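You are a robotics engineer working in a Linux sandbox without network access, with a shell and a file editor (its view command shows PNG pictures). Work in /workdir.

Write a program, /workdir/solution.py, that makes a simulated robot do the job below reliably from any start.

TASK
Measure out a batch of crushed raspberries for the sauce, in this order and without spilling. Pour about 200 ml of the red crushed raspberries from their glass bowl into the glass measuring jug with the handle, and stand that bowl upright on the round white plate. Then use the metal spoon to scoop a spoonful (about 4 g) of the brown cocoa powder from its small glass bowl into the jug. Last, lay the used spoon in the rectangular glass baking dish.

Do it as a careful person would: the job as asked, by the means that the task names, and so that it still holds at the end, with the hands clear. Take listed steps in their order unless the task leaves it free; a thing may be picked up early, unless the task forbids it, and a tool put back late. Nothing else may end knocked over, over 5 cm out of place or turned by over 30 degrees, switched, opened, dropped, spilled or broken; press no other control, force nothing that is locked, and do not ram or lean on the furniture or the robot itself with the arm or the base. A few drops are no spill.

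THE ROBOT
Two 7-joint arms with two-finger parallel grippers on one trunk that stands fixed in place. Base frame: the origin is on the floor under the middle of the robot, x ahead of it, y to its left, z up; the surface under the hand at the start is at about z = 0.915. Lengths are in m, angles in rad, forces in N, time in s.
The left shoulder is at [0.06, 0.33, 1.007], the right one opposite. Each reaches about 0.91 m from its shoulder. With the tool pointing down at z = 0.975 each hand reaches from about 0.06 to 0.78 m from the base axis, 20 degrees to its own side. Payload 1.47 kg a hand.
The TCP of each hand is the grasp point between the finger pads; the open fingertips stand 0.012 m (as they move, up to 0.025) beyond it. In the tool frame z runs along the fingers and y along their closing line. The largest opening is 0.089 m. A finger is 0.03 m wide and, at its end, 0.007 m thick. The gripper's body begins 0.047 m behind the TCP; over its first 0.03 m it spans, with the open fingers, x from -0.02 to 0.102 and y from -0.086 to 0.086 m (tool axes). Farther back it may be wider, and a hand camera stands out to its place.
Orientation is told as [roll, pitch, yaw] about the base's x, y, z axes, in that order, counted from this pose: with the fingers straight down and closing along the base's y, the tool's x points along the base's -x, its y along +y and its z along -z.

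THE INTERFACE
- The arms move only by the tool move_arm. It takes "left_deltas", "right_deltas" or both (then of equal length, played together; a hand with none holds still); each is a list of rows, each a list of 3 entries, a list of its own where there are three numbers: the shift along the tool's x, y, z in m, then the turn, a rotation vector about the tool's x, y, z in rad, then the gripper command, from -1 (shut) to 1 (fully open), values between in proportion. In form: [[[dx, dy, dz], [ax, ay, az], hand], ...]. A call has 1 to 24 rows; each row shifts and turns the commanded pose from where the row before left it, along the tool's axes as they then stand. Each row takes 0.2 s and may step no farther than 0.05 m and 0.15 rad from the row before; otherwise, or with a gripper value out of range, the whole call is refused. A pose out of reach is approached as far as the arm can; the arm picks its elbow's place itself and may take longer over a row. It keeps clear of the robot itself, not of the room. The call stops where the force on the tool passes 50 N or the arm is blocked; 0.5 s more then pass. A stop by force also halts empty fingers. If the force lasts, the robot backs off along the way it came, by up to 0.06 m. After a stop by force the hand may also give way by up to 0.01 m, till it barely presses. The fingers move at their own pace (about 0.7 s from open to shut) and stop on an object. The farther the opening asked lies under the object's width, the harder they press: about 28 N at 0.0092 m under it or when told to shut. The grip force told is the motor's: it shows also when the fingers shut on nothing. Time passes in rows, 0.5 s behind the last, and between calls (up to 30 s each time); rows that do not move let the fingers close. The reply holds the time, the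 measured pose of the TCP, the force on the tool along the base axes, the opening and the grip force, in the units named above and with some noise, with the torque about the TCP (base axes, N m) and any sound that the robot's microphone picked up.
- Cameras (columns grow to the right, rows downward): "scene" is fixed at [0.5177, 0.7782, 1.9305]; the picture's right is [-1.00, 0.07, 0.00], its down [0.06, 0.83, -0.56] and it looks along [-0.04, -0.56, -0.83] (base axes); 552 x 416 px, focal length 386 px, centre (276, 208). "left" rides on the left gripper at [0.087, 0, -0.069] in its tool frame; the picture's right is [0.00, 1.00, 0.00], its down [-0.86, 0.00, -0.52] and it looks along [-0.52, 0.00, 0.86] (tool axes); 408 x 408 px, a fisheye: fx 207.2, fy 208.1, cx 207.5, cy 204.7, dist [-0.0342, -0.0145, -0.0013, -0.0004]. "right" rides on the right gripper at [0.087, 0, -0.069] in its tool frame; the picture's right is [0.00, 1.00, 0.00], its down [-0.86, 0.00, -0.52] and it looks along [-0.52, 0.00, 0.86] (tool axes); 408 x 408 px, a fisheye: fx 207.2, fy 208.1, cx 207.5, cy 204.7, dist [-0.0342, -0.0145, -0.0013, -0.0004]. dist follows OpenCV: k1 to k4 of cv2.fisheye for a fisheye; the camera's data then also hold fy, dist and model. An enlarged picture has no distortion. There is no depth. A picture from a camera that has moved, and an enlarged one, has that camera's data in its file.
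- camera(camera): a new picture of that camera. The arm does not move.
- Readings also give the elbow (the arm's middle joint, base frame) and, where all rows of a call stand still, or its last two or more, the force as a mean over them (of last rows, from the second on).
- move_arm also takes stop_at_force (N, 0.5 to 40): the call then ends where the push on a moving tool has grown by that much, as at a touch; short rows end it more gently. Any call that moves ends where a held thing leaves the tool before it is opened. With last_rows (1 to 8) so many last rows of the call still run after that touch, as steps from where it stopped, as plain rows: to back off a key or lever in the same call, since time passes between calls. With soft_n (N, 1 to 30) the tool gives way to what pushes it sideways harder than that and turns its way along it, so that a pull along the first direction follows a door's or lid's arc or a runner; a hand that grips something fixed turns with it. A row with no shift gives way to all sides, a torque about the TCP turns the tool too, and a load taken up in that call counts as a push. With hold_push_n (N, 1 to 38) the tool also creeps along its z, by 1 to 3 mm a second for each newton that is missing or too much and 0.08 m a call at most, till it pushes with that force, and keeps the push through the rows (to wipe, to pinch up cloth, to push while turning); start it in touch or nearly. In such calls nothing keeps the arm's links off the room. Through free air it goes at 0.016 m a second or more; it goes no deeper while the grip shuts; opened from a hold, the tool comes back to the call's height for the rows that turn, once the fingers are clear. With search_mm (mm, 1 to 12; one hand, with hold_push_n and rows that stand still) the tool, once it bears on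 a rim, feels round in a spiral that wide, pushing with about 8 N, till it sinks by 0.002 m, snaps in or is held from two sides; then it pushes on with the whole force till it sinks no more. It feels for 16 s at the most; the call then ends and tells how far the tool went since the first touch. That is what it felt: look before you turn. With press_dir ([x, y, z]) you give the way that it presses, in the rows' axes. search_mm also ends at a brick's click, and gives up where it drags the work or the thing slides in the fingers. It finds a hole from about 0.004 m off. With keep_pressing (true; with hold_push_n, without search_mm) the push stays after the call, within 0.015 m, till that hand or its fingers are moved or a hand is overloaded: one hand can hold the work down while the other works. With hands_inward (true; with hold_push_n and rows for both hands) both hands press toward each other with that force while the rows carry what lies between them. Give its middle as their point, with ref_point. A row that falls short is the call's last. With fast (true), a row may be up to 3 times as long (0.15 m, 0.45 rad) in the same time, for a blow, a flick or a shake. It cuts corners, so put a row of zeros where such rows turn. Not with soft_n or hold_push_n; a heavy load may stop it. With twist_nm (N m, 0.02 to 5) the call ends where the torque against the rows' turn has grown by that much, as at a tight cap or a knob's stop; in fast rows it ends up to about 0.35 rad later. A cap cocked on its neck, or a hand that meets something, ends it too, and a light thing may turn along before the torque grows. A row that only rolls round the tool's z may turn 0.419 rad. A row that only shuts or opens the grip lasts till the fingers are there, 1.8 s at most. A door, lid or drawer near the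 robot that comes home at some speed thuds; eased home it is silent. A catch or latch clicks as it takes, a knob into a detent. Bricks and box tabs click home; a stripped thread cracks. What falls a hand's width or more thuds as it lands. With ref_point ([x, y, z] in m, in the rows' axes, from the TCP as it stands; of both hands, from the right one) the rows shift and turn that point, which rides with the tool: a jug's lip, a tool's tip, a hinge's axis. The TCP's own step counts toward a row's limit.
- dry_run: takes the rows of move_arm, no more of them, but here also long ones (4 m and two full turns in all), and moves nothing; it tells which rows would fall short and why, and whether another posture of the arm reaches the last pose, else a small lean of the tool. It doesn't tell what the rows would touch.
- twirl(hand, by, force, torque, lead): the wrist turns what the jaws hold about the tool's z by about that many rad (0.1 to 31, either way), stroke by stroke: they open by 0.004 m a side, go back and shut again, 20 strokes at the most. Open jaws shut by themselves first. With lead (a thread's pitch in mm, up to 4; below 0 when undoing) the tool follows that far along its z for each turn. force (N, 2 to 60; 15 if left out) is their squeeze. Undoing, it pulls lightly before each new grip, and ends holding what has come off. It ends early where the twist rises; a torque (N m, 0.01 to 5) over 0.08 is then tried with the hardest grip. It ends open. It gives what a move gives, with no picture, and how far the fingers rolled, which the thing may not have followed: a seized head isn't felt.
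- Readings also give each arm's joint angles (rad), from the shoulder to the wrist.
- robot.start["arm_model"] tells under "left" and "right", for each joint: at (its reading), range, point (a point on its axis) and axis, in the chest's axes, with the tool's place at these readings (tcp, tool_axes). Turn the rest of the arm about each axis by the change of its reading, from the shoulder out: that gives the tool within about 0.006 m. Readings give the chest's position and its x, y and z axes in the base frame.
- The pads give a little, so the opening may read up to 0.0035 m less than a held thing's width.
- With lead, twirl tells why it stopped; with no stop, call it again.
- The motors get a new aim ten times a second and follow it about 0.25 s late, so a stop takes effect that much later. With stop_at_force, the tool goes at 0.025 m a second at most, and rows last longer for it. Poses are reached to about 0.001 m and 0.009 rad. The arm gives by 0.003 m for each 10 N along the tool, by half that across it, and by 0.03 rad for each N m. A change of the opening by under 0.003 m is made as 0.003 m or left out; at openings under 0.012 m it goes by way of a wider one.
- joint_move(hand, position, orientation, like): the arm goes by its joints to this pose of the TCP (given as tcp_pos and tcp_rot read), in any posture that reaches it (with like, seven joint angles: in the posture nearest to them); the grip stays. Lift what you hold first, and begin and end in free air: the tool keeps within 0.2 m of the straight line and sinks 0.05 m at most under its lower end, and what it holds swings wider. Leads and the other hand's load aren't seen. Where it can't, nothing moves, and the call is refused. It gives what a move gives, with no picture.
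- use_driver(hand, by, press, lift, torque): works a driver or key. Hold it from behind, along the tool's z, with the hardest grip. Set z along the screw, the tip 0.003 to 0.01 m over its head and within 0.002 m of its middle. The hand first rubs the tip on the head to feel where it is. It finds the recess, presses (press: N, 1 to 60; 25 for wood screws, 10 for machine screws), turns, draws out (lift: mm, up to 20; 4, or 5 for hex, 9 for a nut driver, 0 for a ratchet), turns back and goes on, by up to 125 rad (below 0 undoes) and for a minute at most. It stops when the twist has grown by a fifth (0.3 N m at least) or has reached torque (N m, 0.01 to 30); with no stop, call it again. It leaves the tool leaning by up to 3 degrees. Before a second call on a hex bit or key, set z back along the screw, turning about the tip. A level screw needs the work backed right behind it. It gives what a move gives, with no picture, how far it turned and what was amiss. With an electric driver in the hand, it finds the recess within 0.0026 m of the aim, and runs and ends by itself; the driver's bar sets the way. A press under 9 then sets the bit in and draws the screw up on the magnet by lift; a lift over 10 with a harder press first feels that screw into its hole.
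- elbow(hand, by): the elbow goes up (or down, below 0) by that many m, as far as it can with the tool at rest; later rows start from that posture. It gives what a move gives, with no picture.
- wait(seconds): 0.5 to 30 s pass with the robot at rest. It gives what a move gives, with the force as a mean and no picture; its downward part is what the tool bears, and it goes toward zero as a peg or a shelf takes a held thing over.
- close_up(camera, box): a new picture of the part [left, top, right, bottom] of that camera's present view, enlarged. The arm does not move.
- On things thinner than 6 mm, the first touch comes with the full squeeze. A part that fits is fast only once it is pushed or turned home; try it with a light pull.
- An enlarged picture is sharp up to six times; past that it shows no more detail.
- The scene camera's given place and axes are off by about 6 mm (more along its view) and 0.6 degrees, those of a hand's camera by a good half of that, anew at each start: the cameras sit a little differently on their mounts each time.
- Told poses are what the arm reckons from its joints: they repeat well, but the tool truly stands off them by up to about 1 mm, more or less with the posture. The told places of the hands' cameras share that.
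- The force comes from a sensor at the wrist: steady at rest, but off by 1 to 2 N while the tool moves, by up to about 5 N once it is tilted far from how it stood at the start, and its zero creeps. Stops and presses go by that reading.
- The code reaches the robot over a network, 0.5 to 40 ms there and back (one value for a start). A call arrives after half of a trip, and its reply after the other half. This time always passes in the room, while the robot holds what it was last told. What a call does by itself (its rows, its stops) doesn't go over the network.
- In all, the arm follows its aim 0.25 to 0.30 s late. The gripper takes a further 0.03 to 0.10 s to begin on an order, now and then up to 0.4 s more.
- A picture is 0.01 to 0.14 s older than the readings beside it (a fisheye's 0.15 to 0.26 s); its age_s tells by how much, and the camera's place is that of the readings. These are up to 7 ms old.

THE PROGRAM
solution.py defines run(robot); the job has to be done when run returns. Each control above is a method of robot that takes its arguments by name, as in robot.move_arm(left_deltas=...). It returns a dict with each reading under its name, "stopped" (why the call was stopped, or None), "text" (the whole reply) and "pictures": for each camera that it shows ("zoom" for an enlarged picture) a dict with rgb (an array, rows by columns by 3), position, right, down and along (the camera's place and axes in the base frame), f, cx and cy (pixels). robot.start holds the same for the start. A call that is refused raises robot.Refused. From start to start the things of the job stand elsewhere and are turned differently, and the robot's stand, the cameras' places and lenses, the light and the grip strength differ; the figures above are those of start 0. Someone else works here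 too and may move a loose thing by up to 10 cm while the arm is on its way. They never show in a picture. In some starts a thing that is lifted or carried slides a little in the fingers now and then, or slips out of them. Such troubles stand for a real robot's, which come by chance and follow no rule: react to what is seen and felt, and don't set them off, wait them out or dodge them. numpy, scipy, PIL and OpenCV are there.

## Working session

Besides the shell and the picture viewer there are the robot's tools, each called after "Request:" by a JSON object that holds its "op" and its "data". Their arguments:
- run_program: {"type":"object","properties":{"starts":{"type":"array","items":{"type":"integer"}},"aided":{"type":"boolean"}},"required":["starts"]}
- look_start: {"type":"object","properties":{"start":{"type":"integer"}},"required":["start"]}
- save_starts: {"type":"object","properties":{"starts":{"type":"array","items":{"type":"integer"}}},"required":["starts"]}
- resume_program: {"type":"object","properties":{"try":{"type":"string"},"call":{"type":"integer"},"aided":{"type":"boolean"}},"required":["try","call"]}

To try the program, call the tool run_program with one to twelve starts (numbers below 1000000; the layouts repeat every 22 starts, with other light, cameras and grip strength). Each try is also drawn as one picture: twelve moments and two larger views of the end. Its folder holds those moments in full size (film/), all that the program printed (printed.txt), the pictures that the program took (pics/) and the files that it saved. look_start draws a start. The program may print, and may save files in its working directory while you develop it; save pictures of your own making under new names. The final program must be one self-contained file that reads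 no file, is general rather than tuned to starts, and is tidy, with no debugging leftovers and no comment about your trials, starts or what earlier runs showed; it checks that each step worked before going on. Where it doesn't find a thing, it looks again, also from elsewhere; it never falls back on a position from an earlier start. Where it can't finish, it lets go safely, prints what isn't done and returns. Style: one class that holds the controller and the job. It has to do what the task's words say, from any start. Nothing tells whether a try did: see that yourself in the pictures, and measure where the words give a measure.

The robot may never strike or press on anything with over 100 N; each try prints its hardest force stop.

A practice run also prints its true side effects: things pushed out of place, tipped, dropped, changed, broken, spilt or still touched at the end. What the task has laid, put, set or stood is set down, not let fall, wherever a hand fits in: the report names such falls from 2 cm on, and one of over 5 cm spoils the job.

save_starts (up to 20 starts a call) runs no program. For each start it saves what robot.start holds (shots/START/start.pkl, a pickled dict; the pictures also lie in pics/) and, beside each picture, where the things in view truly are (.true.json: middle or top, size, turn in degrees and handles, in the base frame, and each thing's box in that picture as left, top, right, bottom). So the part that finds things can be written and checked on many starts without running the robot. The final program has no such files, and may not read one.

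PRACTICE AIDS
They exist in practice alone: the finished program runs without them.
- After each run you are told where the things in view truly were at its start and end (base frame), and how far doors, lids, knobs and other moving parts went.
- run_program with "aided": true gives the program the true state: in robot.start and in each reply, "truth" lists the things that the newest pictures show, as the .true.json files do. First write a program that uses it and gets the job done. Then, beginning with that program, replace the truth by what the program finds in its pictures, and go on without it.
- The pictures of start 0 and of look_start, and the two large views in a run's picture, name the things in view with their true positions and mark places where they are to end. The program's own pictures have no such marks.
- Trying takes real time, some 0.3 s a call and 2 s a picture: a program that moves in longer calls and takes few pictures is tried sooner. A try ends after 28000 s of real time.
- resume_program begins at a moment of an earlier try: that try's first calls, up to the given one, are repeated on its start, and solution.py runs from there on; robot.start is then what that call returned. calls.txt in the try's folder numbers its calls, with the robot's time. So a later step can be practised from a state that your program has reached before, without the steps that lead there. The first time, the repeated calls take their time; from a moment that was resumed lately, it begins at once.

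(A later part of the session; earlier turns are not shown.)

```bash
cd /workdir; cat src/a2_shapes.py
```

```text
def strokes(*lines, step=0.005):
    """Short straight pieces (pieces x 2 x 3) along lines that are given by their corners."""
    pieces = []
    for corners in map(np.array, lines):
        run = np.r_[0, np.cumsum(length(np.diff(corners, axis=0)))]
        marks = np.linspace(0, run[-1], 1 + max(1, round(run[-1] / step)))
        points = np.stack([np.interp(marks, run, column) for column in corners.T], 1)
        pieces.append(np.stack([points[:-1], points[1:]], 1))
    return np.concatenate(pieces)


def ring(radius, height, first=0, last=360):
    return radius * heading(np.radians(np.linspace(first, last, 91))) + height * UP


def mirrored(*lines):
    return [np.array(line) * [1, side, 1] for line in lines for side in (1, -1)]


# The edges by which each thing is known, in its own frame.
DISH_EDGE = np.array([[0, 0.117, 0.05], [0.138, 0.117, 0.05], [0.155, 0.110, 0.05], [0.166, 0.096, 0.05],
                      [0.172, 0.080, 0.05], [0.189, 0.063, 0.05], [0.192, 0.052, 0.05], [0.192, 0, 0.05]])
SPOON_EDGE = np.array([[-94, 0, -7], [-92, 4.5, -7], [-85, 6, -7], [-60, 5.5, -5], [-20, 4.3, 1], [20, 3.2, 7],
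                       [30, 3.5, 6], [34, 7, 4], [39, 13, 4], [48, 17.5, 4], [60, 19.3, 4], [72, 18, 4], [83, 14, 4],
                       [91, 8, 4], [95, 0, 4]]) / 1000
OUTLINES = {
    "bowl": strokes(ring(0.0875, 0.078)),
    "cocoa": strokes(ring(0.0483, 0.05), step=0.004),
    "plate": strokes(ring(0.0995, 0.019)),
    "jug": strokes(ring(0.0765, 0.113, 45, 315), *mirrored(
        [[0.054, 0.054, 0.113], [0.069, 0.035, 0.113], [0.086, 0.012, 0.113], [0.0885, 0, 0.113]],
        [[-0.08, 0.006, 0.103], [-0.114, 0.006, 0.103], [-0.124, 0.006, 0.09], [-0.12, 0.006, 0.045]])),
    "dish": strokes(*mirrored(DISH_EDGE, DISH_EDGE * [-1, 1, 1], [[0.168, 0, 0.05], [0.168, 0.07, 0.05]],
                              [[-0.168, 0, 0.05], [-0.168, 0.07, 0.05]]), step=0.008),
    "spoon": strokes(*mirrored(SPOON_EDGE), step=0.004),
    "lamp": strokes(ring(0.07, 0.012), [[0, 0, 0.03], [0, 0, 0.39], [-0.015, 0.009, 0.425], [-0.07, 0.04, 0.447]],
                    [[-0.049, 0.06, 0.449], [-0.102, 0.043, 0.45], [-0.12, 0.10, 0.402], [-0.068, 0.116, 0.40],
                     [-0.049, 0.06, 0.449]], step=0.008)}
# Lines in or round each thing, with weights for a ground map's layers: the last two are roughness and colour.
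GROUND = {"plate": [(strokes(ring(0.03, 0), ring(0.07, 0)), [0, 0, -1, -1])],
          "lamp": [(strokes(ring(0.045, 0)), [0, 0, -0.5, -1])],
          "dish": [(strokes(*mirrored([[-0.12, 0.02, 0], [0.12, 0.02, 0]], [[-0.12, 0.07, 0], [0.12, 0.07, 0]])), [0, 0, -1, -1]),
                   (OUTLINES["dish"], [0, 0, 0, -0.5])],
          "spoon": [(strokes(*mirrored([[-0.125, 0, 0], [-0.108, 0, 0], [-0.1, 0.022, 0], [0.015, 0.022, 0],
                                        [0.05, 0.036, 0], [0.09, 0.032, 0], [0.11, 0, 0], [0.125, 0, 0]])), [0, 0, -2, -2]),
                    (strokes(*mirrored([[0.04, 0.006, 0], [0.06, 0.014, 0], [0.085, 0.008, 0]], [[0.045, 0.002, 0], [0.08, 0.004, 0]]),
                             step=0.003), [0, 0, 1.8, -1])]}
# Long things must show both their parts, so that a mere straight edge does not pass for them.
PARTS = {"spoon": lambda x: x > 0.03, "dish": lambda x: np.abs(x) > 0.138}
# The height at which each thing's outline is sought, and at which turns (degrees).
SEARCH = {"bowl": (0.078, [0]), "cocoa": (0.05, [0]), "plate": (0.019, [0]), "jug": (0.113, range(0, 360, 15)),
          "lamp": (0.012, [0]), "dish": (0.05, range(0, 180, 4)), "spoon": (0.002, range(0, 360, 6))}
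MAP_STEP = 0.003
# The score from which a thing counts as seen.
SURE = 0.9
# Colour, height and radius of what lies in the bowls.
CONTENTS = {"bowl": ("red", 0.028, 0.045), "cocoa": ("brown", 0.026, 0.03)}
# The edges of the fully open fingers as their own camera sees them, in the tool frame.
FINGER_EDGES = strokes(*mirrored([[-0.015, 0.0445, -0.026], [-0.015, 0.0445, 0.0105], [0.015, 0.0445, 0.0105],
                                  [0.015, 0.0515, 0.0105], [0.015, 0.0535, -0.006]]), step=0.002)


def placed(frame, outline):
    return outline @ frame[:3, :3].T + frame[:3, 3]


def nudge(change):
    """The small transform of a shift and a rotation vector."""
    return pose(change[:3], Rotation.from_rotvec(change[3:]).as_matrix())


def camera_pose(picture):
    return pose(picture["position"], np.transpose([picture["right"], picture["down"], picture["along"]]))


def sample(image, pixels):
    """The picture's values at these pixels, zero outside it."""
    flat = np.clip(np.reshape(pixels, (len(pixels), -1, 2)), -9, 9999).astype(np.float32) - 0.5
    return cv2.remap(image, flat, None, cv2.INTER_LINEAR).reshape(pixels.shape[:-1] + image.shape[2:])


def smooth(image, pixels):
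    return cv2.GaussianBlur(image, (0, 0), pixels)


def grain(picture):
    """Edge directions as vectors at the doubled angle; faint edges count nearly as much as strong ones."""
    if "grain" not in picture:
        light = smooth(np.log(picture["rgb"].astype(np.float32) + 30), 0.7)
        x, y = (cv2.Sobel(light, cv2.CV_32F, *order, scale=1 / 8) for order in ((1, 0), (0, 1)))
        power = (x * x + y * y).mean(2)
        floor = 4 * np.quantile(smooth(power, 1)[picture["rgb"].max(2) > 25], 0.3) + 1e-6
        vectors = smooth(np.dstack([(x * x - y * y).mean(2), (2 * x * y).mean(2)]), 0.9)
        picture["grain"] = vectors / (smooth(power, 2.5) + 0.5 * smooth(power, 0.9) + floor)[..., None] * 1.5
        picture["grain"][hidden(picture)] = 0
    return picture["grain"]


def hidden(picture):
    """Where the picture may show no more than the robot and what it holds."""
    if "hidden" not in picture:
        rows, columns = picture["rgb"].shape[:2]
        x, y = np.meshgrid(*[np.linspace(0, size, size // 3) for size in (columns, rows)])
        ray = rays(picture, np.dstack([x, y]))
        balls = np.concatenate([picture.get(key, np.zeros((0, 4))) for key in ("arms", "load")])
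        offset = balls[:, :3] - picture["position"]
        mask = (ray @ offset.T > np.sqrt(np.maximum(length(offset) ** 2 - balls[:, 3] ** 2, 0))).any(2)
        if picture.get("opening") is not None:
            ray = ray @ camera_pose(picture)[:3, :3] @ LENS_AXES.T
            side, ahead = np.moveaxis(LENS[1:] + ray[..., 1:] * ((LENS[0] - 0.015) / np.maximum(-ray[..., :1], 1e-3)), 2, 0)
            out = np.abs(side) - picture["opening"] / 2
            mask |= (ahead < -0.035) | ((ahead < 0.031) & (out > -0.001 - 0.15 * picture["opening"]) & (out < 0.014 + 0.3 * (0.025 - ahead)))
        picture["hidden"] = cv2.resize(mask.astype(np.float32), (columns, rows)) > 0.5
    return picture["hidden"]


def doubled(normals):
    x, y = np.moveaxis(normals, -1, 0)
    return np.stack([x * x - y * y, 2 * x * y], -1)


def crossing(picture, outline):
    """The middle of each piece in the picture, and its normal there."""
    ends = project(picture, outline)
    return ends.mean(-2), unit(ends[..., 1, ::-1] - ends[..., 0, ::-1]) * [1, -1]


def edges(picture, pixels, normals):
    """How well the picture's edges at these pixels agree with the normals."""
    return np.sum(sample(grain(picture), pixels) * doubled(normals), -1)


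def fit(pictures, shape, spread, blur=0.0018, response=edges):
    """The change, within some spreads of zero, at which shape(change) lies best on the pictures' edges.

    Gives that change and the mean response along the shape for each picture.
    """
    random, spread = np.random.default_rng(0), np.array(spread, float)
    best = np.zeros(len(spread))
    for share in (1, 0.25):
        outlines = np.array([shape((best + 0.01 * step) * spread) for step in np.eye(len(best) + 1)[:, 1:]])
        profiles = []
        for picture in pictures:
            middles, normals = crossing(picture, outlines)
            slopes = 100 * np.sum((middles[1:] - middles[0]) * normals[0], -1)
            scale = picture["f"] / length(outlines[0].mean((0, 1)) - picture["position"])
            least = max(blur * scale, picture.get("doubt", 0) * picture["f"], 0.5)
            reach = min(3 * share * np.quantile(length(slopes.T), 0.8) + 3 * least, 250)
            offsets = np.linspace(-reach, reach, 161)
            table = response(picture, middles[0, :, None] + offsets[:, None] * normals[0, :, None], normals[0, :, None])
            profiles.append((table, slopes * 80 / reach, least * 80 / reach))

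        def merits(trials, width):
            out = []
            for table, slopes, least in profiles:
                soft = ndimage.gaussian_filter1d(table, max(least, 0.25 * np.median(length(slopes.T * width))))
                at = np.clip(80 + trials @ slopes, 0, 159.99)
                rows, low = np.arange(len(table)), at.astype(int)
                out.append((soft[rows, low] * (low + 1 - at) + soft[rows, low + 1] * (at - low)).mean(1))
            return np.array(out)

        step, width = np.zeros(len(best)), share * np.eye(len(best))
        for count in (1500, 500, 400, 300, 300, 300):
            trials = step + random.normal(size=(count, len(best))) @ width.T
            merit = merits(trials, np.sqrt(np.sum(width ** 2, 1)) / 2).sum(0) - 0.004 * np.sum((best + trials) ** 2, 1)
            elite = trials[np.argsort(-merit)[:20]]
            step = elite[:6].mean(0)
            width = np.linalg.cholesky(np.atleast_2d(np.cov(elite.T)) + 0.08 * width @ width.T)
        best = best + step
    return best * spread, merits(step[None], 0)[:, 0]


def tint(picture, colour):
    """Per pixel, from 0 to 1: how surely it shows raspberries ("red") or cocoa ("brown")."""
    if colour not in picture:
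        red, green, blue = np.moveaxis(smooth(picture["rgb"].astype(np.float32), 0.6), 2, 0)
        warm = np.clip(((red - np.minimum(green, blue)) / (red + 20) - 0.17) / 0.2, 0, 1)
        yellow = (green - blue) / np.maximum(red - blue, 1)
        picture["red"] = warm * np.clip((0.2 - yellow) / 0.1, 0, 1)
        picture["brown"] = warm ** 2 * np.clip((0.25 - np.abs(yellow - 0.45)) / 0.08, 0, 1)
    return picture[colour]


def red_edges(picture, pixels, normals):
    """How sharply the raspberries' colour ends at these pixels."""
    return np.abs(sample(tint(picture, "red"), pixels + normals) - sample(tint(picture, "red"), pixels - normals))


def level_grid(centre, count, step, height):
    x, y = np.meshgrid(*[np.arange(-count, count + 1) * step] * 2)
    return np.dstack([centre[0] + x, centre[1] + y, np.full_like(x, height)])


def clutter(picture):
    """Two values per pixel, from 0 to 1: how rough or dark it is beside the plain counter, and how colourful."""
    if "clutter" not in picture:
        rgb = smooth(picture["rgb"].astype(np.float32), 0.7)
        pale = np.median(rgb[rgb.mean(2) >= np.quantile(rgb.mean(2), 0.75)], 0)
        shade = np.log((rgb + 10) / (pale + 10))
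        light = shade.mean(2)
        rough = np.maximum((-light - 0.5) / 0.3, (np.hypot(*np.gradient(light)) - 0.02) / 0.05)
        colourful = cv2.dilate((np.ptp(shade, axis=2) - 0.25) / 0.2, np.ones((3, 3)))
        picture["clutter"] = np.clip(np.dstack([rough, colourful]), 0, 1) * ~hidden(picture)[..., None]
    return picture["clutter"]


def ground_map(picture, centre, count, height):
    """The picture's edge directions and its clutter, laid onto a level plane."""
    pixels = project(picture, level_grid(centre, count, MAP_STEP, height)).astype(np.float32)
    seen = sample(grain(picture), pixels)
    angle = np.arctan2(seen[..., 1], seen[..., 0]) / 2
    normal = np.dstack([np.cos(angle), np.sin(angle)])
    turned = np.dstack([np.sum(np.gradient(pixels, axis=axis) * normal, 2) for axis in (1, 0)])
    directions = doubled(unit(turned)) * np.minimum(length(seen), 1.2)[..., None]
    return np.dstack([directions, sample(clutter(picture), pixels)]).astype(np.float32)


def stencils(name, yaw, size):
    """What a ground map shows of a thing at its origin, turned by the yaw: one pattern for each of its parts."""
    out = np.zeros((1 + (name in PARTS), size, size, 4), np.float32)
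    outline = OUTLINES[name][np.abs(OUTLINES[name][..., 2] - SEARCH[name][0]).max(1) < 0.011]
    for pieces, weights in [(outline, None)] + GROUND.get(name, []):
        part = PARTS.get(name, np.zeros_like)(pieces[:, 0, 0]).astype(int)
        pieces = placed(spun(UP, yaw), pieces)[..., :2]
        if weights is None:
            weights = np.c_[-doubled(unit(pieces[:, 1] - pieces[:, 0])), np.zeros((len(part), 2))]
        column, row = np.round(pieces.mean(1) / MAP_STEP).astype(int).T
        np.add.at(out, (part, row, column), weights / np.bincount(part)[part, None])
    return out


def search(name, pictures, centre, half, bonus=None, most=1):
    """Scores and poses of a thing that stands at the centre's level and within half of it, best first."""
    height, yaws = SEARCH[name]
    rim, count = int((length(OUTLINES[name][..., :2]).max() + 0.035) / MAP_STEP), int(half / MAP_STEP)
    size = (fft.next_fast_len(2 * (count + rim) + 1, real=True),) * 2
    maps = [fft.rfft2(ground_map(picture, centre, count + rim, centre[2] + height), size, (0, 1)) for picture in pictures]
    places = level_grid(centre, count, MAP_STEP, centre[2])
    best, best_yaw = np.zeros((2,) + places.shape[:2])
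    for yaw in np.radians(yaws):
        total, patterns = 0, fft.rfft2(stencils(name, yaw, size[0]), axes=(1, 2)).conj()
        for picture, seen in zip(pictures, maps):
            parts = fft.irfft2(np.einsum("ijk,pijk->pij", seen, patterns), size)
            parts[1:] -= 0.9 * (name == "spoon")
            parts = np.clip(parts[:, rim:rim + len(best), rim:rim + len(best)], 0, 1.2)
            match = parts.prod(0) ** (1.5 / len(parts))
            slack = 1 + 2 * int(picture["doubt"] * length(picture["position"] - centre) / MAP_STEP + 0.8)
            total = total + smooth(cv2.dilate(match, np.ones((slack, slack))), 0.2 * slack)
        best_yaw[total > best] = yaw
        best = np.maximum(best, total)
    if name in CONTENTS:
        colour, level, radius = CONTENTS[name]
        shown = [sample(tint(picture, colour), project(picture, places + level * UP)) for picture in pictures]
        best *= 0.1 + smooth(np.max(shown, 0), 0.6 * radius / MAP_STEP)
    if bonus:
        best *= bonus(places)
    found = []
    for _ in range(most):
        at = np.unravel_index(best.argmax(), best.shape)
        found.append((best[at], pose(places[at], turn(UP, best_yaw[at]))))
        best[length(places - places[at]) < 0.05] = -1
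    return found
```

```bash
cd /workdir; cat src/b_motion.py
```

```text
class Cook:
    """Holds the controller and the job."""

    def __init__(self, robot):
        self.robot = robot
        self.now = dict(robot.start)
        self.chest = np.array(self.now["chest position"])
        self.aim = {hand: self.tool(hand) for hand in HANDS}
        self.opening = {hand: min(self.now[hand + "_gripper_width"], 0.089) for hand in HANDS}
        self.things, self.vacated, self.lost, self.views = {}, {}, set(), []
        self.held = self.hand = self.grip = None
        self.first_grip, self.regrips = None, 0
        self.fills, self.kept, self.cocoa, self.scoops, self.loaded = [], np.inf, 0.0, [], False
        self.cameras = {camera: dict(picture) for camera, picture in self.now["pictures"].items()}
        self.lens = {hand: np.linalg.inv(self.tool(hand)) @ camera_pose(self.cameras[hand]) for hand in HANDS}
        self.mount = {camera: np.eye(4) for camera in CAMERAS}
        self.doubt = {"scene": 0.011, "left": 0.005, "right": 0.005}
        self.random = np.random.default_rng(0)

    # ---------------------------------------------------------------- readings

    def call(self, control, **arguments):
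        reply = getattr(self.robot, control)(**arguments)
        self.now.update(reply)
        return reply

    def tool(self, hand):
        axes = Rotation.from_euler("xyz", self.now[hand + "_tcp_rot"]).as_matrix() @ TOOL_DOWN
        return pose(self.now[hand + "_tcp_pos"], axes)

    def joints(self, hand):
        return np.array(self.now[hand + "_joint angles"])

    # -------------------------------------------------------------- arm model

    def forward(self, hand, q):
        """Tool poses, joint places and joint axes for rows of joint angles."""
        model = self.robot.start["arm_model"][hand]
        change = np.atleast_2d(q) - model["at"]
        axes, shift = np.tile(np.eye(3), (len(change), 1, 1)), np.tile(self.chest, (len(change), 1))
        places, hinges = np.empty((2, len(change), 7, 3))
        for i, (point, axis) in enumerate(zip(np.array(model["point"]), unit(model["axis"]))):
            places[:, i], hinges[:, i] = axes @ point + shift, axes @ axis
            cross, angle = np.cross(np.eye(3), axis), change[:, i, None, None]
            axes = axes @ (np.eye(3) + np.sin(angle) * cross + (1 - np.cos(angle)) * (cross @ cross))
            shift = places[:, i] - axes @ point
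        return pose(axes @ model["tcp"] + shift, axes @ np.transpose(model["tool_axes"])), places, hinges

    def limits(self, hand):
        return np.transpose(self.robot.start["arm_model"][hand]["range"])

    def solve(self, hand, goals, q, steps, unwind=0.0, rise=0.0):
        """Joint angles near q that reach the goals, found as the arm finds them, and by how much they miss.

        The spare joint can be used to unwind the upper arm or to raise the elbow.
        """
        low, high = self.limits(hand)
        for step in range(steps + 1):
            tool, places, hinges = self.forward(hand, q)
            twist = goals[..., :3, :3] @ np.swapaxes(tool[:, :3, :3], 1, 2)
            sine = (twist[:, [2, 0, 1], [1, 2, 0]] - twist[:, [1, 2, 0], [2, 0, 1]]) / 2
            angle = np.arctan2(length(sine), (np.trace(twist, axis1=1, axis2=2) - 1) / 2)
            error = np.c_[goals[..., :3, 3] - tool[:, :3, 3], 0.3 * unit(sine) * angle[:, None]]
            if step == steps:
                return q, length(error)
            error *= np.minimum(1, 0.12 / (length(error) + 1e-9))[:, None]
            columns = np.concatenate([np.cross(hinges, tool[:, None, :3, 3] - places), 0.3 * hinges], 2)
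            jacobian = np.swapaxes(columns, 1, 2)
            climb = np.cross(hinges, places[:, 3:4] - places)[..., 2] * (np.arange(7) < 3)
            wish = (rise * climb - unwind * q * (np.arange(7) == 2)) * (step < steps - 4)
            rest = error[..., None] - jacobian @ wish[..., None]
            change = columns @ np.linalg.solve(jacobian @ columns + 1e-4 * np.eye(6), rest)
            q = np.clip(q + wish + change[..., 0], low + 0.03, high - 0.03)

    def postures(self, hand, goals):
        """Elbow-up postures for tool poses, and by how much they miss."""
        sign = -1 if hand == "left" else 1
        toward = bearing(goals[:, :3, 3] - 0.2 * goals[:, :3, 2] - self.shoulder(hand))
        q = np.tile([0, -0.1, 0, 1.6, 0, 1.4, 0.0], (len(goals), 1))
        q[:, 0] = sign * toward
        rest = np.swapaxes(self.forward(hand, q)[0][:, :3, :3], 1, 2) @ goals[:, :3, :3]
        q[:, 6] = sign * np.arctan2(rest[:, 1, 0] - rest[:, 0, 1], rest[:, 0, 0] + rest[:, 1, 1])
        return self.solve(hand, goals, q, 24, unwind=0.3)

    def raised(self, hand, q):
        """The postures to which raising the elbow leads, unless it would wind the upper arm farther round."""
        higher = self.solve(hand, self.forward(hand, q)[0], q, 18, rise=4)[0]
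        return np.where(np.abs(higher[:, 2:3]) < np.abs(q[:, 2:3]), higher, q)

    def shoulder(self, hand):
        return self.chest + self.robot.start["arm_model"][hand]["point"][0]

    def balls(self, hand, q, opening=None, load=None):
        """Centres and radii of balls over the arm, the hand, the fingers and what they hold."""
        tool, places, hinges = self.forward(hand, q)
        opening = self.opening[hand] if opening is None else opening
        side, tip = opening / 2 + 0.005, self.fingertip(opening) - 0.008
        fingers = [[x, s * y, z, r] for s in (-1, 1) for x, y, z, r in (
            (-0.008, side, tip, 0.008), (0.008, side, tip, 0.008), (0, side + 0.004, -0.015, 0.014),
            (0, side / 2 + 0.045, -0.05, 0.016))]
        if load is None:
            load = self.carried(self.held, self.grip) if self.held and hand == self.hand else np.zeros((0, 4))
        own = np.r_[HAND_BALLS, fingers, load]
        shoulder, elbow, wrist = places[:, 1], places[:, 3], places[:, 5]
        forearm = hinges[:, 4] * np.sum((elbow - wrist) * hinges[:, 4], -1)[:, None]
        links = [(shoulder + elbow) / 2, elbow] + [wrist + share * forearm for share in (0.75, 0.5, 0.25, 0)]
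        radii = np.r_[0.075, 0.085, 0.065, 0.055, 0.055, 0.062, own[:, 3]]
        return np.concatenate([np.stack(links, 1), moved(tool, own[:, :3])], 1), radii

    @staticmethod
    def carried(name, grip):
        """The balls over a thing in the frame of the tool; a grip is the tool's pose in the frame of the thing."""
        return np.c_[moved(np.linalg.inv(grip), BALLS[name][:, :3]), BALLS[name][:, 3]]

    @staticmethod
    def fingertip(opening):
        """How far the fingertips stand beyond the TCP."""
        return np.interp(opening, [0, 0.025, 0.04, 0.089], [0.025, 0.0245, 0.023, 0.012])

    def room(self, centres, skip=()):
        """Distances from points to the nearest thing on the counter."""
        nearest = np.full(centres.shape[:-1], 1.0)
        for name, thing in self.things.items():
            if name in skip or name == "spoon":
                continue
            local = (centres - thing[:3, 3]) @ thing[:3, :3]
            flat = local[..., :2]
            if name == "lamp":
                gaps = length(local[..., None, :] - BALLS[name][:, :3]) - BALLS[name][:, 3]
                nearest = np.minimum(nearest, gaps.min(-1))
                continue
            if name == "dish":
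                outside = length(np.maximum(np.abs(flat) - DISH_HALF, 0))
                sideways, above = np.maximum(outside, (DISH_FLOOR - np.abs(flat)).min(-1)), local[..., 2] - DISH_HEIGHT
            else:
                sideways, above = length(flat) - ROUND[name][0] - 0.003, local[..., 2] - ROUND[name][1]
            if name == "jug":
                for end in (-0.105, 0.064):
                    sideways = np.minimum(sideways, length(flat - [end, 0]) - 0.026)
            nearest = np.minimum(nearest, np.hypot(np.maximum(sideways, 0), np.maximum(above, 0))
                                 + np.minimum(np.maximum(sideways, above), 0))
        return nearest

    def clearance(self, hand, q, touching=(), opening=None, load=None, alone=False):
        """The least gap between the arm and the room; the fingers and their load may touch what is named."""
        centres, radii = self.balls(hand, q, opening, load)
        tips = 6 + len(HAND_BALLS)
        gaps = np.c_[self.room(centres[:, :tips]), self.room(centres[:, tips:], touching)]
        floor = centres[..., 2] - COUNTER
        floor[:, :6] -= [-1, 0.11, 0.11, 0.11, 0.11, 0.09]
        if "counter" in touching:
            floor[:, tips:] = 1
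        gaps = np.minimum(np.minimum(gaps, floor), SIDE_ROOM - np.abs(centres[..., 1])) - radii
        gaps[:, :6] -= 0.015
        other = HANDS[hand == "left"]
        for top, radius in ((self.chest + [-0.03, 0, 1], 0.06), (self.shoulder(hand), 0.075)):
            offset = centres[:, 5:] - top
            offset[..., 2] = np.maximum(offset[..., 2], 0)
            gaps[:, 5:] = np.minimum(gaps[:, 5:], length(offset) - radius - radii[5:])
        own = length(centres[:, 6:, None] - centres[:, None, :4]) - radii[6:, None] - radii[:4]
        least = np.minimum(gaps.min(1), own.min((1, 2)) + 0.01)
        if not alone:
            theirs, their_radii = self.balls(other, self.joints(other))
            apart = length(centres[:, :, None] - theirs[0]) - radii[:, None] - their_radii
            least = np.minimum(least, apart.min((1, 2)) - 0.01)
        return least

    def merit(self, hand, q, miss, **around):
        """How good postures are: positive where they reach their pose, within the joints' range and clear."""
        low, high = self.limits(hand)
        spare = np.minimum(q - low, high - q)
        spare[:, 3] = np.minimum(spare[:, 3], 2 * (q[:, 3] - 0.4))
        worst = np.minimum(self.clearance(hand, q, **around), 0.1 * (spare.min(1) - 0.1))
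        return np.where(miss < 0.002, np.minimum(worst, 0.06), np.minimum(worst, 0) - miss)

    def rehearse(self, hand, q, way, **around):
        """Follow a way (poses, or rows of poses) in thought; gives the last postures and the least merit."""
        q = np.tile(q, (len(way[-1]), 1)) if np.ndim(q) == 1 and np.ndim(way[-1]) == 3 else np.atleast_2d(q)
        least = np.full(len(q), np.inf)
        for goals in way:
            q, miss = self.solve(hand, goals, q, 5)
            least = np.minimum(least, self.merit(hand, q, miss, **around))
        return q, least

    # ----------------------------------------------------------------- moving

    def rows(self, hand, way, speed, spin):
        """Rows for move_arm that lead through the poses at these speeds (m/s, rad/s)."""
        grip = float(np.clip(self.opening[hand] / 0.0445 - 1, -1, 1))
        rows, last = [], self.aim[hand]
        for goal in way:
            count = max(length(goal[:3, 3] - last[:3, 3]) / min(0.2 * speed, 0.048),
                        length(turn_vector(last[:3, :3].T @ goal[:3, :3])) / min(0.2 * spin, 0.145))
            count, first = max(1, int(np.ceil(count - 1e-6))), last
            for i in range(count):
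                following = between(first, goal, (i + 1) / count)
                step = np.linalg.inv(last) @ following
                rows.append(([step[:3, 3].tolist(), turn_vector(step[:3, :3]).tolist(), grip], following))
                last = following
        return rows

    def follow(self, hand, way, speed=0.15, spin=0.6, **options):
        """Move the tool through the poses; gives the reason if the arm stopped early."""
        rows = self.rows(hand, way, speed, spin)
        for first in range(0, len(rows), 24):
            part = rows[first:first + 24]
            reply = self.call("move_arm", **{hand + "_deltas": [row for row, _ in part]}, **options)
            self.aim[hand] = part[-1][1]
            off = length(self.tool(hand)[:3, 3] - self.aim[hand][:3, 3])
            if reply["stopped"] or off > 0.012:
                self.aim[hand] = self.tool(hand)
                return reply["stopped"] or "the arm fell short"
        return None

    def shifted(self, hand, shift):
        return pose(shift) @ self.aim[hand]

    def inward(self, hand):
        """The level direction from the tool to its shoulder."""
        return heading(bearing(self.shoulder(hand) - self.aim[hand][:3, 3]))

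    def set_fingers(self, hand, opening):
        self.opening[hand] = opening
        self.follow(hand, [self.aim[hand]] * 2)
        return self.now[hand + "_gripper_width"]

    def elbow_drop(self, hand, planned, actual):
        elbows = self.forward(hand, np.vstack([planned, actual]))[1][:, 3]
        return float(elbows[0, 2] - elbows[1, 2])

    def raise_elbow(self, hand):
        q = self.joints(hand)[None]
        drop = self.elbow_drop(hand, self.raised(hand, q), q)
        if drop > 0.005:
            self.call("elbow", hand=hand, by=drop + 0.01)

    def legs(self, hand, postures):
        """Cut a way into legs after which the elbow has to be raised again; gives them and the postures taken."""
        legs, taken, q = [[]], [], self.joints(hand)[None]
        for posture, tool in zip(postures, self.forward(hand, postures)[0]):
            q, miss = self.solve(hand, tool[None], q, 3)
            if miss[0] > 0.004:
                return None, None
            legs[-1].append(posture)
            taken.append(q[0])
            if self.elbow_drop(hand, posture, q) > 0.04:
                legs, q = legs + [[]], self.raised(hand, q)
        return [np.array(leg) for leg in legs if leg], np.vstack([taken, self.raised(hand, q)])

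    def free_way(self, hand, goal):
        """Legs of postures that lead the arm through free air to the goal, or None."""
        start = self.joints(hand)
        needed = min(0.02, self.clearance(hand, np.array([start, goal])).min() - 0.004)
        low, high = self.limits(hand)
        for attempt in range(300):
            spread = self.random.normal(size=7) * (0.1 + attempt / 500) * [1, 1, 0, 1, 0.6, 1, 1]
            lifted = spread + np.array([0, -0.3, 0, -0.2, 0, 0.4, 0]) * self.random.uniform(0, 1.5)
            shares = ((0.5,), (0.1, 0.9))[attempt % 2] if attempt else ()
            stops = [start] + [np.clip(start + s * (goal - start) + lifted, low + 0.1, high - 0.1) for s in shares] + [goal]
            postures = np.concatenate([np.linspace(a, b, 2 + int(np.abs(b - a).max() / 0.12))[1:]
                                       for a, b in zip(stops, stops[1:])])
            if self.clearance(hand, postures).min() >= needed:
                legs, taken = self.legs(hand, postures)
                if (legs and self.clearance(hand, taken).min() >= needed - 0.005
                        and (attempt > 60 or abs(taken[-1, 2]) < 1.2)):
                    return legs
        return None

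    def travel(self, hand, goal):
        """Go to a posture along a checked way; tells whether the arm got there."""
        legs = self.free_way(hand, goal)
        for leg in legs or ():
            if self.follow(hand, self.forward(hand, leg)[0], speed=0.24, spin=0.72):
                return False
            self.raise_elbow(hand)
        return legs is not None

    def park(self, hand, station=0):
        """Draw the arm back to a high lookout on its own side."""
        there = np.abs(self.forward(hand, LOOKOUTS[station])[0][0] - self.aim[hand]).max() < 0.02
        return there or self.travel(hand, LOOKOUTS[station])
```

```bash
cd /workdir; cat src/c1_look.py
```

```text
    # ---------------------------------------------------------------- looking

    def corrected(self, camera, picture):
        """A picture with its camera's true place, as far as that is known, and with what blocks its view."""
        frame = camera_pose(picture) @ self.mount[camera]
        arms = [self.balls(hand, self.joints(hand), load=np.zeros((0, 4))) for hand in HANDS if hand != camera]
        picture = dict(picture, arms=np.concatenate([np.c_[centres[0], 0.85 * radii] for centres, radii in arms]))
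        if self.held:
            picture["load"] = np.c_[moved(self.in_hand(), BALLS[self.held][:, :3]), BALLS[self.held][:, 3]]
        return dict(picture, position=frame[:3, 3], right=frame[:3, 0], down=frame[:3, 1], along=frame[:3, 2],
                    camera=camera, doubt=self.doubt[camera], opening=self.now.get(camera + "_gripper_width"))

    def picture(self, camera):
        return self.corrected(camera, self.call("camera", camera=camera)["pictures"][camera])

    def enlarged(self, camera, centre, radius, finest=0.0009):
        """The best picture that the camera gives of a ball, with pixels no finer than asked; None if out of view."""
        data = self.cameras[camera]
        if camera in HANDS:
            frame = self.tool(camera) @ self.lens[camera]
            data = dict(data, position=frame[:3, 3], right=frame[:3, 0], down=frame[:3, 1], along=frame[:3, 2])
        size, middle = np.array(data["rgb"].shape[1::-1]), project(data, centre)
        distance = length(centre - data["position"])
        half = data["f"] * radius / distance
        if (np.abs(middle - size / 2) > size / 2 + 0.1 * half).any():
            return None
        low, high = np.maximum(middle - half, 0), np.minimum(middle + half, size)
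        if camera in HANDS and length(np.maximum(size / 2 - low, high - size / 2)) > 225:
            return self.picture(camera)
        box = np.r_[low, high].round().astype(int).tolist()
        picture = self.corrected(camera, self.call("close_up", camera=camera, box=box)["pictures"]["zoom"])
        scale = distance / picture["f"] / finest
        if scale < 1:
            picture["rgb"] = cv2.resize(picture["rgb"], None, fx=scale, fy=scale, interpolation=cv2.INTER_AREA)
            picture.update({key: picture[key] * scale for key in ("f", "fy", "cx", "cy") if key in picture})
        return picture

    def calibrate(self, picture, outline, spread):
        """Find how a camera sits on its mount from edges whose place is known."""
        frame = camera_pose(picture)
        change, _ = fit([dict(picture, doubt=0)],
                        lambda change: placed(frame @ np.linalg.inv(frame @ nudge(change)), outline), spread, blur=0)
        self.mount[picture["camera"]] = self.mount[picture["camera"]] @ nudge(change)

    def elsewhere(self, name, places):
        """Whether the other things leave room for this one at the places."""
        skip = (name, "lamp") + {"bowl": ("plate",), "plate": ("bowl",), "dish": ()}.get(name, ("dish",))
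        return self.room(places * [1, 1, 0] + (COUNTER + 0.01) * UP, skip) > 0.02

    def favour(self, name, centre, bonus):
        """Weights for a search: none where other things stand, and more where this one was."""
        return lambda places: self.elsewhere(name, places) * (1 + bonus * (length(places - centre) < 0.012))

    def examine(self, name, guess, half):
        """Score and pose of a thing within half of a guess, from enlarged pictures."""
        centre, outline = guess[:3, 3], OUTLINES[name]
        radius = length(outline[outline[..., 2] < 0.2][:, :2]).max() + half + 0.02
        pictures = [self.enlarged(camera, centre + SEARCH[name][0] * UP, radius) for camera in CAMERAS]
        pictures = [picture for picture in pictures if picture]
        if not pictures:
            return 0.0, guess
        score, rough = search(name, pictures, centre, half, self.favour(name, centre, 0.2))[0]
        if name == "lamp":
            rough = max(rough @ spun(UP, np.radians(np.arange(0, 360, 8))), key=lambda lamp: sum(
                edges(view, *crossing(view, placed(lamp, outline))).mean() for view in self.views))
        elif len(SEARCH[name][1]) == 1:
            rough[:3, :3] = guess[:3, :3]
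        elif name == "dish" and rough[:3, 0] @ guess[:3, 0] < 0:
            rough = rough @ spun(UP, np.pi)

        def standing(change):
            return rough @ nudge([*change[:2], 0, 0, 0, change[2]])

        def shape(change):
            return placed(standing(change), outline)

        spread = [0.003, 0.003, 0.06 * (len(SEARCH[name][1]) > 1)]
        change, scores = fit(pictures, shape, spread)
        near = [picture for picture, seen in zip(pictures, scores)
                if seen > 0.6 * scores.max() and length(picture["position"] - centre) < 0.35]
        if near:
            change, _ = fit(near, shape, spread)
        return score, standing(change)

    def seek(self, names):
        """Find things anywhere on the counter; where one does not show, look again from elsewhere."""
        self.views, missing = [], list(names)
        for number, station in enumerate((1, 0, 1, 2)):
            for hand in HANDS:
                if not self.held or hand != self.hand:
                    self.park(hand, station)
                    self.set_fingers(hand, 0.0)
                    self.views.append(self.picture(hand))
            if number == 0:
                continue
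            self.views.append(self.picture("scene"))
            for name in missing[:]:
                centre = np.array([0.5, -0.05, COUNTER + RESTING.get(name, 0)])
                found = search(name, self.views, centre, 0.95 if name == "lamp" else 0.7, self.favour(name, centre, 0), 4)
                examined = sorted([self.examine(name, guess, 0.025) for score, guess in found if score > 0.7 * found[0][0]],
                                  key=lambda pair: -pair[0])
                if examined and examined[0][0] > max([SURE] + [1.3 * score for score, _ in examined[1:]]):
                    self.things[name] = examined[0][1]
                    missing.remove(name)
            if not missing:
                break
        for hand in HANDS:
            if not self.held or hand != self.hand:
                self.park(hand)
        if set(missing) - {"lamp"}:
            raise RuntimeError("not found: " + ", ".join(missing))

    def survey(self):
        """Find all the things, and how the cameras sit."""
        for hand in HANDS:
            self.calibrate(dict(self.corrected(hand, self.cameras[hand]), opening=None),
                           placed(self.tool(hand), FINGER_EDGES), [0.002, 0.002, 0.003, 0.004, 0.004, 0.004])
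            self.opening[hand] = 0.0
        self.seek(SEARCH)
        rims = np.concatenate([placed(self.things[name], OUTLINES[name]) for name in ROUND])
        centre = rims.mean((0, 1))
        self.calibrate(self.enlarged("scene", centre, length(rims - centre).max() + 0.03), rims,
                       [0.006, 0.006, 0.009, 0.01, 0.01, 0.01])
        self.doubt["scene"] = 0.004

    def look(self, name):
        """Bring the pose of a thing up to date; tells whether it is still about where it was."""
        old = self.things[name]
        score, new = self.examine(name, old, 0.12)
        stayed = length(placed(new, OUTLINES[name]) - placed(old, OUTLINES[name])).max() < 0.025
        if not stayed:
            score, new = self.examine(name, new, 0.02)
        if score < (0.6 * SURE if stayed else SURE):
            self.lost.add(name)
            raise RuntimeError(f"the {name} is out of sight")
        self.things[name] = new
        return stayed

    def look_round(self):
        """Notice things that have been moved."""
        pictures = [self.picture(camera) for camera in CAMERAS]
        self.views += pictures
        for name, thing in list(self.things.items()):
            if name != "lamp" and not (name == "plate" and self.on_plate()):
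                centre = thing[:3, 3]
                _, rough = search(name, pictures, centre, 0.12, self.favour(name, centre, 0.3))[0]
                if length(rough[:3, 3] - centre) > 0.015:
                    score, new = self.examine(name, thing, 0.12)
                    if score > SURE:
                        self.things[name] = new

    def in_hand(self):
        """The pose of the held thing."""
        return self.aim[self.hand] @ np.linalg.inv(self.grip)

    def look_in_hand(self):
        """Bring the grip up to date, since things give and slide in the fingers."""
        thing, outline = self.in_hand(), OUTLINES[self.held]
        if self.held == "bowl":
            pivot, spread = self.grip[:3, 3], [0.001, 0.003, 0.003, 0.06, 0.06, 0]
            picture = self.picture(self.hand)
        else:
            pivot, spread = moved(self.grip, [0, 0, 0.015]), [0.006, 0.0005, 0.001, 0, 0.1, 0.01]
            picture = self.enlarged(self.hand, moved(thing, [0.055, 0, 0]), 0.06, 0.0004)
            outline = outline[outline[:, 0, 0] > 0.01]

        def slid(change):
            return pose(pivot) @ nudge(change) @ pose(-pivot)

        change, scores = fit([dict(picture, load=np.zeros((0, 4)), doubt=0.002)],
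                             lambda change: placed(thing @ slid(change), outline), spread, blur=0.0008)
        if scores[0] > 0.25:
            self.grip = np.linalg.inv(slid(change)) @ self.grip

    def contents(self, name, cameras):
        """The ml of raspberries in a standing vessel, by each camera that sees their edge through its mouth."""
        (level, radius, widening, volume), (mouth, height) = GAUGES[name], ROUND[name]
        thing, circle, volumes = self.things[name], strokes(ring(1, 0), step=0.05), []
        rim = OUTLINES[name][OUTLINES[name][:, 0, 2] > height - 0.004]
        for picture in filter(None, [self.enlarged(camera, moved(thing, 0.06 * UP), 0.12, 0.0005) for camera in cameras]):
            shift, _ = fit([picture], lambda shift: placed(pose([*shift, 0]) @ thing, rim), [0.003, 0.003])
            centre = thing[:3, 3] + [*shift, 0]
            pixels = project(picture, centre + level * UP + radius * circle[:, 0])
            crossings = on_level(picture, pixels, centre[2] + height) - centre
            arc = circle[(length(crossings[:, :2]) < mouth - 0.008) & (sample(np.float32(~hidden(picture)), pixels[None])[0] > 0.5)]
            if len(arc) > 0.12 * len(circle):
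                (_, _, more), scores = fit([dict(picture, doubt=0)],
                                           lambda change: centre + level * UP + change + arc * (radius + widening * change[2]),
                                           [0.002, 0.002, 0.008], blur=0.0005, response=red_edges)
                if scores[0] > 0.45:
                    volumes.append(volume + 1e6 * np.pi * more * (radius + widening * more / 2) ** 2)
        return volumes

    def brown_area(self):
        """How many square cm of cocoa the hand's camera sees on the head of the spoon."""
        spoon, step = self.in_hand(), 0.0005
        picture = self.enlarged(self.hand, moved(spoon, SPOON_HEAD), 0.05, step)
        offsets = level_grid([0, 0], 80, step, 0)
        offsets = offsets[length(offsets / [0.04, 0.028, 1]) < 1]
        return 1e4 * step ** 2 * sample(tint(picture, "brown"), project(picture, moved(spoon, SPOON_HEAD + offsets))[None]).sum()

    def on_plate(self):
        return "bowl" in self.things and length((self.things["bowl"] - self.things["plate"])[:2, 3]) < 0.028

    def in_dish(self):
        if "spoon" not in self.things:
            return False
        ends = moved(np.linalg.inv(self.things["dish"]) @ self.things["spoon"], BALLS["spoon"][:, :3])
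        return (np.abs(ends[:, :2]) < DISH_FLOOR + 0.015).all()

    def free_spots(self, radius):
        """Places between the things where the counter shows bare for that far round, each with its room to spare."""
        centre, count = np.mean([self.things[name][:3, 3] for name in ("jug", "cocoa", "plate")], 0), 160
        places = level_grid(centre, count, MAP_STEP, COUNTER)
        among = np.zeros(places.shape[:2], np.uint8)
        feet = np.concatenate([moved(thing, ring(0.045, 0)) for thing in [*self.things.values(), *self.vacated.values()]])
        cv2.fillConvexPoly(among, cv2.convexHull(np.round((feet - centre)[:, :2] / MAP_STEP + count).astype(np.int32)), 1)
        plain = np.max([sample(1 - clutter(view).max(2) - hidden(view).astype(np.float32), project(view, places))
                        for view in self.views], 0)
        for name, thing in self.vacated.items():
            plain[length(moved(np.linalg.inv(thing), places)[..., :2] / FOOTPRINTS[name]) < 1] = 1
        bare = ndimage.distance_transform_edt((smooth(plain, 1) > 0.5) & (self.room(places + 0.01 * UP) > 0.005)) * MAP_STEP
        spare = np.minimum(bare - radius, ndimage.distance_transform_edt(among) * MAP_STEP - 0.02)
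        spots = []
        while spare.max() > 0 and len(spots) < 40:
            at = np.unravel_index(spare.argmax(), spare.shape)
            spots.append([*places[at], spare[at]])
            spare[length(places - places[at]) < 0.035] = 0
        return np.reshape(spots, (-1, 4))
```

```bash
cd /workdir; cat src/c2_plan.py
```

```text
    # --------------------------------------------------------------- planning

    @staticmethod
    def transit(a, b):
        """Two legs of poses from a to b that climb early and sink late."""
        way = []
        for share in np.arange(1, 11) / 10:
            goal = between(a, b, share)
            rise = b[..., 2, 3] - a[..., 2, 3]
            goal[..., 2, 3] = a[..., 2, 3] + rise * np.clip(2 * share - (rise < 0), 0, 1)
            way.append(goal)
        return way[:6], way[6:]

    def trial(self, name, hand, grip, stage, alone):
        """For each way of a stage: the first and the last posture, and the least merit on it."""
        ways = np.swapaxes(stage.ways @ grip, 0, 1)
        begin, miss = self.postures(hand, ways[0])
        end, margin, near = begin.copy(), np.full(len(begin), -1.0), miss < 0.002
        if near.any():
            end[near], margin[near] = self.rehearse(hand, begin[near], ways[:, near], touching=stage.touching + (name,),
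                                                    load=self.carried(name, grip), opening=0.02, alone=alone)
        return begin, end, margin

    def chain(self, name, hand, grip, stages, held=False):
        """The cheapest way through the first stage from which the arm can run through the others too.

        Gives the cost of all, the index of that way and its first posture, or None.
        """
        around, needed = dict(load=self.carried(name, grip), opening=0.02, alone=not held), 0.0 if held else 0.005
        tools, ends, total, firsts = self.aim[hand][None], self.joints(hand)[None], np.zeros(1), None
        for stage in stages:
            ways = np.swapaxes(stage.ways @ grip, 0, 1)
            begin, q, margin = self.trial(name, hand, grip, stage, not held)
            after = np.flatnonzero(margin > needed)
            if not len(after):
                return None
            level = stage.level and (held or firsts is not None)
            before, after = (a.ravel() for a in np.meshgrid(np.arange(len(total) if level else 1), after))
            cost = total[before] + stage.cost[after] + (0.3 if level else 0.03) * np.abs(begin[after] - ends[before]).max(1)
            likely = np.argsort(cost - 60 * np.minimum(margin[after], 0.02))[:160]
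            before, after, cost = before[likely], after[likely], cost[likely]
            q, margin = q[after], margin[after]
            if level:
                q = ends[before]
                for leg in self.transit(tools[before], ways[0][after]):
                    q, passing = self.rehearse(hand, q, leg, touching=(name,), **around)
                    q, margin = self.raised(hand, q), np.minimum(margin, passing)
                q, passing = self.rehearse(hand, q, ways[:, after], touching=stage.touching + (name,), **around)
                margin = np.minimum(margin, passing)
            total = cost + 60 * (0.02 - np.minimum(margin, 0.02))
            order = np.array([i for i in np.argsort(total) if margin[i] > needed], int)
            order = order[np.sort(np.unique(after[order], return_index=True)[1])]
            if not len(order):
                return None
            before, after = before[order], after[order]
            firsts = [(i, begin[i]) for i in after] if firsts is None else [firsts[i] for i in before]
            tools, ends, total = ways[-1][after], q[order], total[order]
        return (total[0], *firsts[0])

    @staticmethod
    def bowl_grip(lean, side):
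        """A pinch on the wall that leans round the closing line by that many degrees."""
        radius, height = ROUND["bowl"]
        wall, lean = turn(ACROSS, np.radians(17)), np.radians(lean)
        axes = wall @ tool_axes(-UP, side * AHEAD) @ turn(ACROSS, lean)
        inside = 0.041 + 0.01 * lean - 0.025 * np.cos(lean) - 0.015 * np.sin(lean)
        return pose([radius - 0.001, 0, height] - inside * wall @ UP, axes)

    @staticmethod
    def spoon_grip(lean, side):
        """A grip on the handle's edges with a corner of the fingertips on the counter and the camera to that side."""
        axes = turn(UP, np.pi * (side < 0)) @ turn(ACROSS, -np.radians(lean)) @ tool_axes(-UP, -ACROSS)
        return pose([-0.018, 0, -RESTING["spoon"]] - axes @ [-0.015, 0, 0.025], axes)

    def grips(self, name, working):
        """Grips with their costs: the firm ones for pouring and scooping, or all that serve for carrying."""
        if name == "bowl":
            return [((lean / 15) ** 2, self.bowl_grip(lean, side))
                    for lean in ((0,) if working else (0, 12, 22, 30, 38, 46)) for side in (1, -1)]
        choices = [(0, 40, 1), (0.2, 20, 1), (0.3, 40, -1), (0.4, 20, -1)]
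        return [(cost, self.spoon_grip(lean, side)) for cost, lean, side in choices[:1 if working else None]]

    @staticmethod
    def approach(name):
        """From where the fingers come to a thing, in its own frame: along the wall of the bowl, else from above."""
        return turn(ACROSS, np.radians(17 * (name == "bowl"))) @ UP

    def picking(self, name, things):
        """Ways that come to things at these poses and lift them."""
        steps = [PINCH[name][3] * self.approach(name), 0 * UP, 0.07 * UP] + [0.14 * UP] * (name == "bowl")
        return Stage(things[:, None] @ pose(steps), np.zeros(len(things)), ("counter", "plate") if self.on_plate() else ("counter",), False)

    def lifting(self, name):
        thing = self.things[name]
        return self.picking(name, pose(thing[:3, 3]) @ spun(UP, COMPASS) if name == "bowl" else thing[None])

    def pouring_pose(self, direction, lip, tilt):
        """The bowl tilted by that many degrees with its lip, which lies that far round from the grip, over the jug."""
        radius, height = ROUND["bowl"]
        above = ROUND["jug"][1] + np.interp(tilt, [0, 20, 30, 45, 60], [0.114, 0.09, 0.07, 0.05, 0.038])
        spout = pose(np.multiply.outer(above, UP) + 0.005 * AHEAD) @ spun(ACROSS, np.radians(tilt))
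        return (pose(self.things["jug"][:3, 3]) @ spun(UP, direction) @ spout @ pose([-radius, 0, -height])
                @ spun(UP, -np.asarray(lip)))

    def pouring(self):
        direction, lip = POURS.T
        ways = self.pouring_pose(direction[:, None], lip[:, None], np.array([0, 18, 36, 54, 70, 36, 0]))
        return Stage(ways, 1.2 * (np.pi - np.abs(lip)) ** 2, ("jug",), True)

    def standing(self):
        """Ways that bring the bowl down on the plate, from above or, to reach farther, from the robot's side."""
        place = self.things["plate"][:3, 3] + FLOORS["plate"] * UP
        back = heading(bearing(min(map(self.shoulder, HANDS), key=lambda shoulder: length(shoulder - place)) - place))
        ways, cost = [], []
        for short in (0, 0.008, 0.016):
            for coming, height in ((0, 0.09), (0.06, 0.09), (0.06, 0.05)):
                steps = place + short * back + [coming * back + height * UP, 0.035 * UP, 0 * UP]
                ways.append(pose(steps) @ spun(UP, COMPASS)[:, None])
                cost.append(np.full(len(COMPASS), 70 * short + coming))
        return Stage(np.concatenate(ways), np.concatenate(cost), ("counter", "plate"), True)

    @staticmethod
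    def spoon_pose(place, direction, point, pitch, roll=0.0):
        """The spoon with a point of it at the place, pitched head down and rolled by that many degrees."""
        axes = turn(UP, direction) @ turn(ACROSS, np.radians(pitch)) @ turn(AHEAD, np.radians(roll))
        return pose(place - axes @ point, axes)

    def scooping(self, depth=0.0):
        ahead, height, pitch = np.array([
            [-0.020, 0.085, 42], [-0.018, 0.040, 45], [-0.004, 0.017, 45], [0.010, 0.012, 42], [0.023, 0.014, 35],
            [0.031, 0.020, 27], [0.034, 0.032, 17], [0.034, 0.047, 7], [0.034, 0.064, 0], [0.034, 0.145, 0]]).T
        height = height - depth * np.array([0, 0, 1, 1, 1, 0.7, 0.3, 0, 0, 0])
        direction = COMPASS[:, None]
        tip = self.things["cocoa"][:3, 3] + ahead[:, None] * heading(direction) + height[:, None] * UP
        return Stage(self.spoon_pose(tip, direction, SPOON_TIP, pitch), np.zeros(len(COMPASS)), ("cocoa", "counter"), False)

    def tipping(self):
        """Ways that turn the spoon over in the mouth of the jug, head down or on its side."""
        ways, cost = [], []
        share = np.array([0, 0.25, 0.5, 0.75, 1, 0.5])
        for pitch, roll, sink, extra in ((92, 0, 0.02, 0.2), (45, 70, 0.015, 0), (45, -70, 0.015, 0),
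                                         (25, 95, 0, 0.3), (25, -95, 0, 0.3)):
            height = ROUND["jug"][1] + 0.03 + np.array([0, 0, -0.5, -1, -1, 0]) * sink + [0, 0, 0, 0, 0, 0.02]
            head = self.things["jug"][:3, 3] + height[:, None] * UP
            ways.append(self.spoon_pose(head, COMPASS[:, None], SPOON_HEAD, share * pitch, share * roll))
            cost.append(np.full(len(COMPASS), extra))
        return Stage(np.concatenate(ways), np.concatenate(cost), ("jug",), True)

    def laying(self):
        """Ways that bring the spoon down flat on the floor of the dish."""
        x, y, yaw = (a.ravel() for a in np.meshgrid(np.arange(-4, 5) * 0.025, np.arange(-3, 4) * 0.02, COMPASS))
        spoon = pose(np.c_[x, y, np.full(len(x), FLOORS["dish"] + RESTING["spoon"])]) @ spun(UP, yaw)
        balls = BALLS["spoon"]
        spare = (DISH_FLOOR - np.abs(moved(spoon, balls[:, :3])[..., :2]) - balls[:, 3:]).min((1, 2))
        inside = spare > 0.008
        ways = self.things["dish"] @ pose(np.outer([0.065, 0.03, 0], UP)) @ spoon[inside, None]
        return Stage(ways, 40 * np.maximum(0.04 - spare[inside], 0), ("counter",), False)

    def resting(self, takers):
        """Ways that put the held thing down on the counter where one of the takers can pick it up again."""
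        name = self.held
        spots = self.free_spots(0.085 if name == "bowl" else 0.06)
        things = (pose(spots[:, :3] + RESTING.get(name, 0) * UP)[:, None] @ spun(UP, COMPASS)).reshape(-1, 4, 4)
        if not len(things):
            raise RuntimeError("there is no room on the counter")
        cost = np.full(len(things), np.inf)
        for extra, hand, grip, _ in takers:
            margin = self.trial(name, hand, grip, self.picking(name, things), True)[2]
            cost = np.minimum(cost, np.where(margin > 0.01, extra + 60 * np.maximum(0.03 - margin, 0), np.inf))
        if name == "bowl":
            cost = np.repeat(np.sort(cost.reshape(len(spots), -1))[:, 1], len(COMPASS))
        cost += np.repeat(30 * np.maximum(0.04 - spots[:, 3], 0), len(COMPASS))
        ways = pose(np.outer([0.14 if name == "bowl" else 0.07, 0.03, 0], UP)) @ things[:, None]
        return Stage(ways[cost < np.inf], cost[cost < np.inf], ("counter",), name == "bowl")
```

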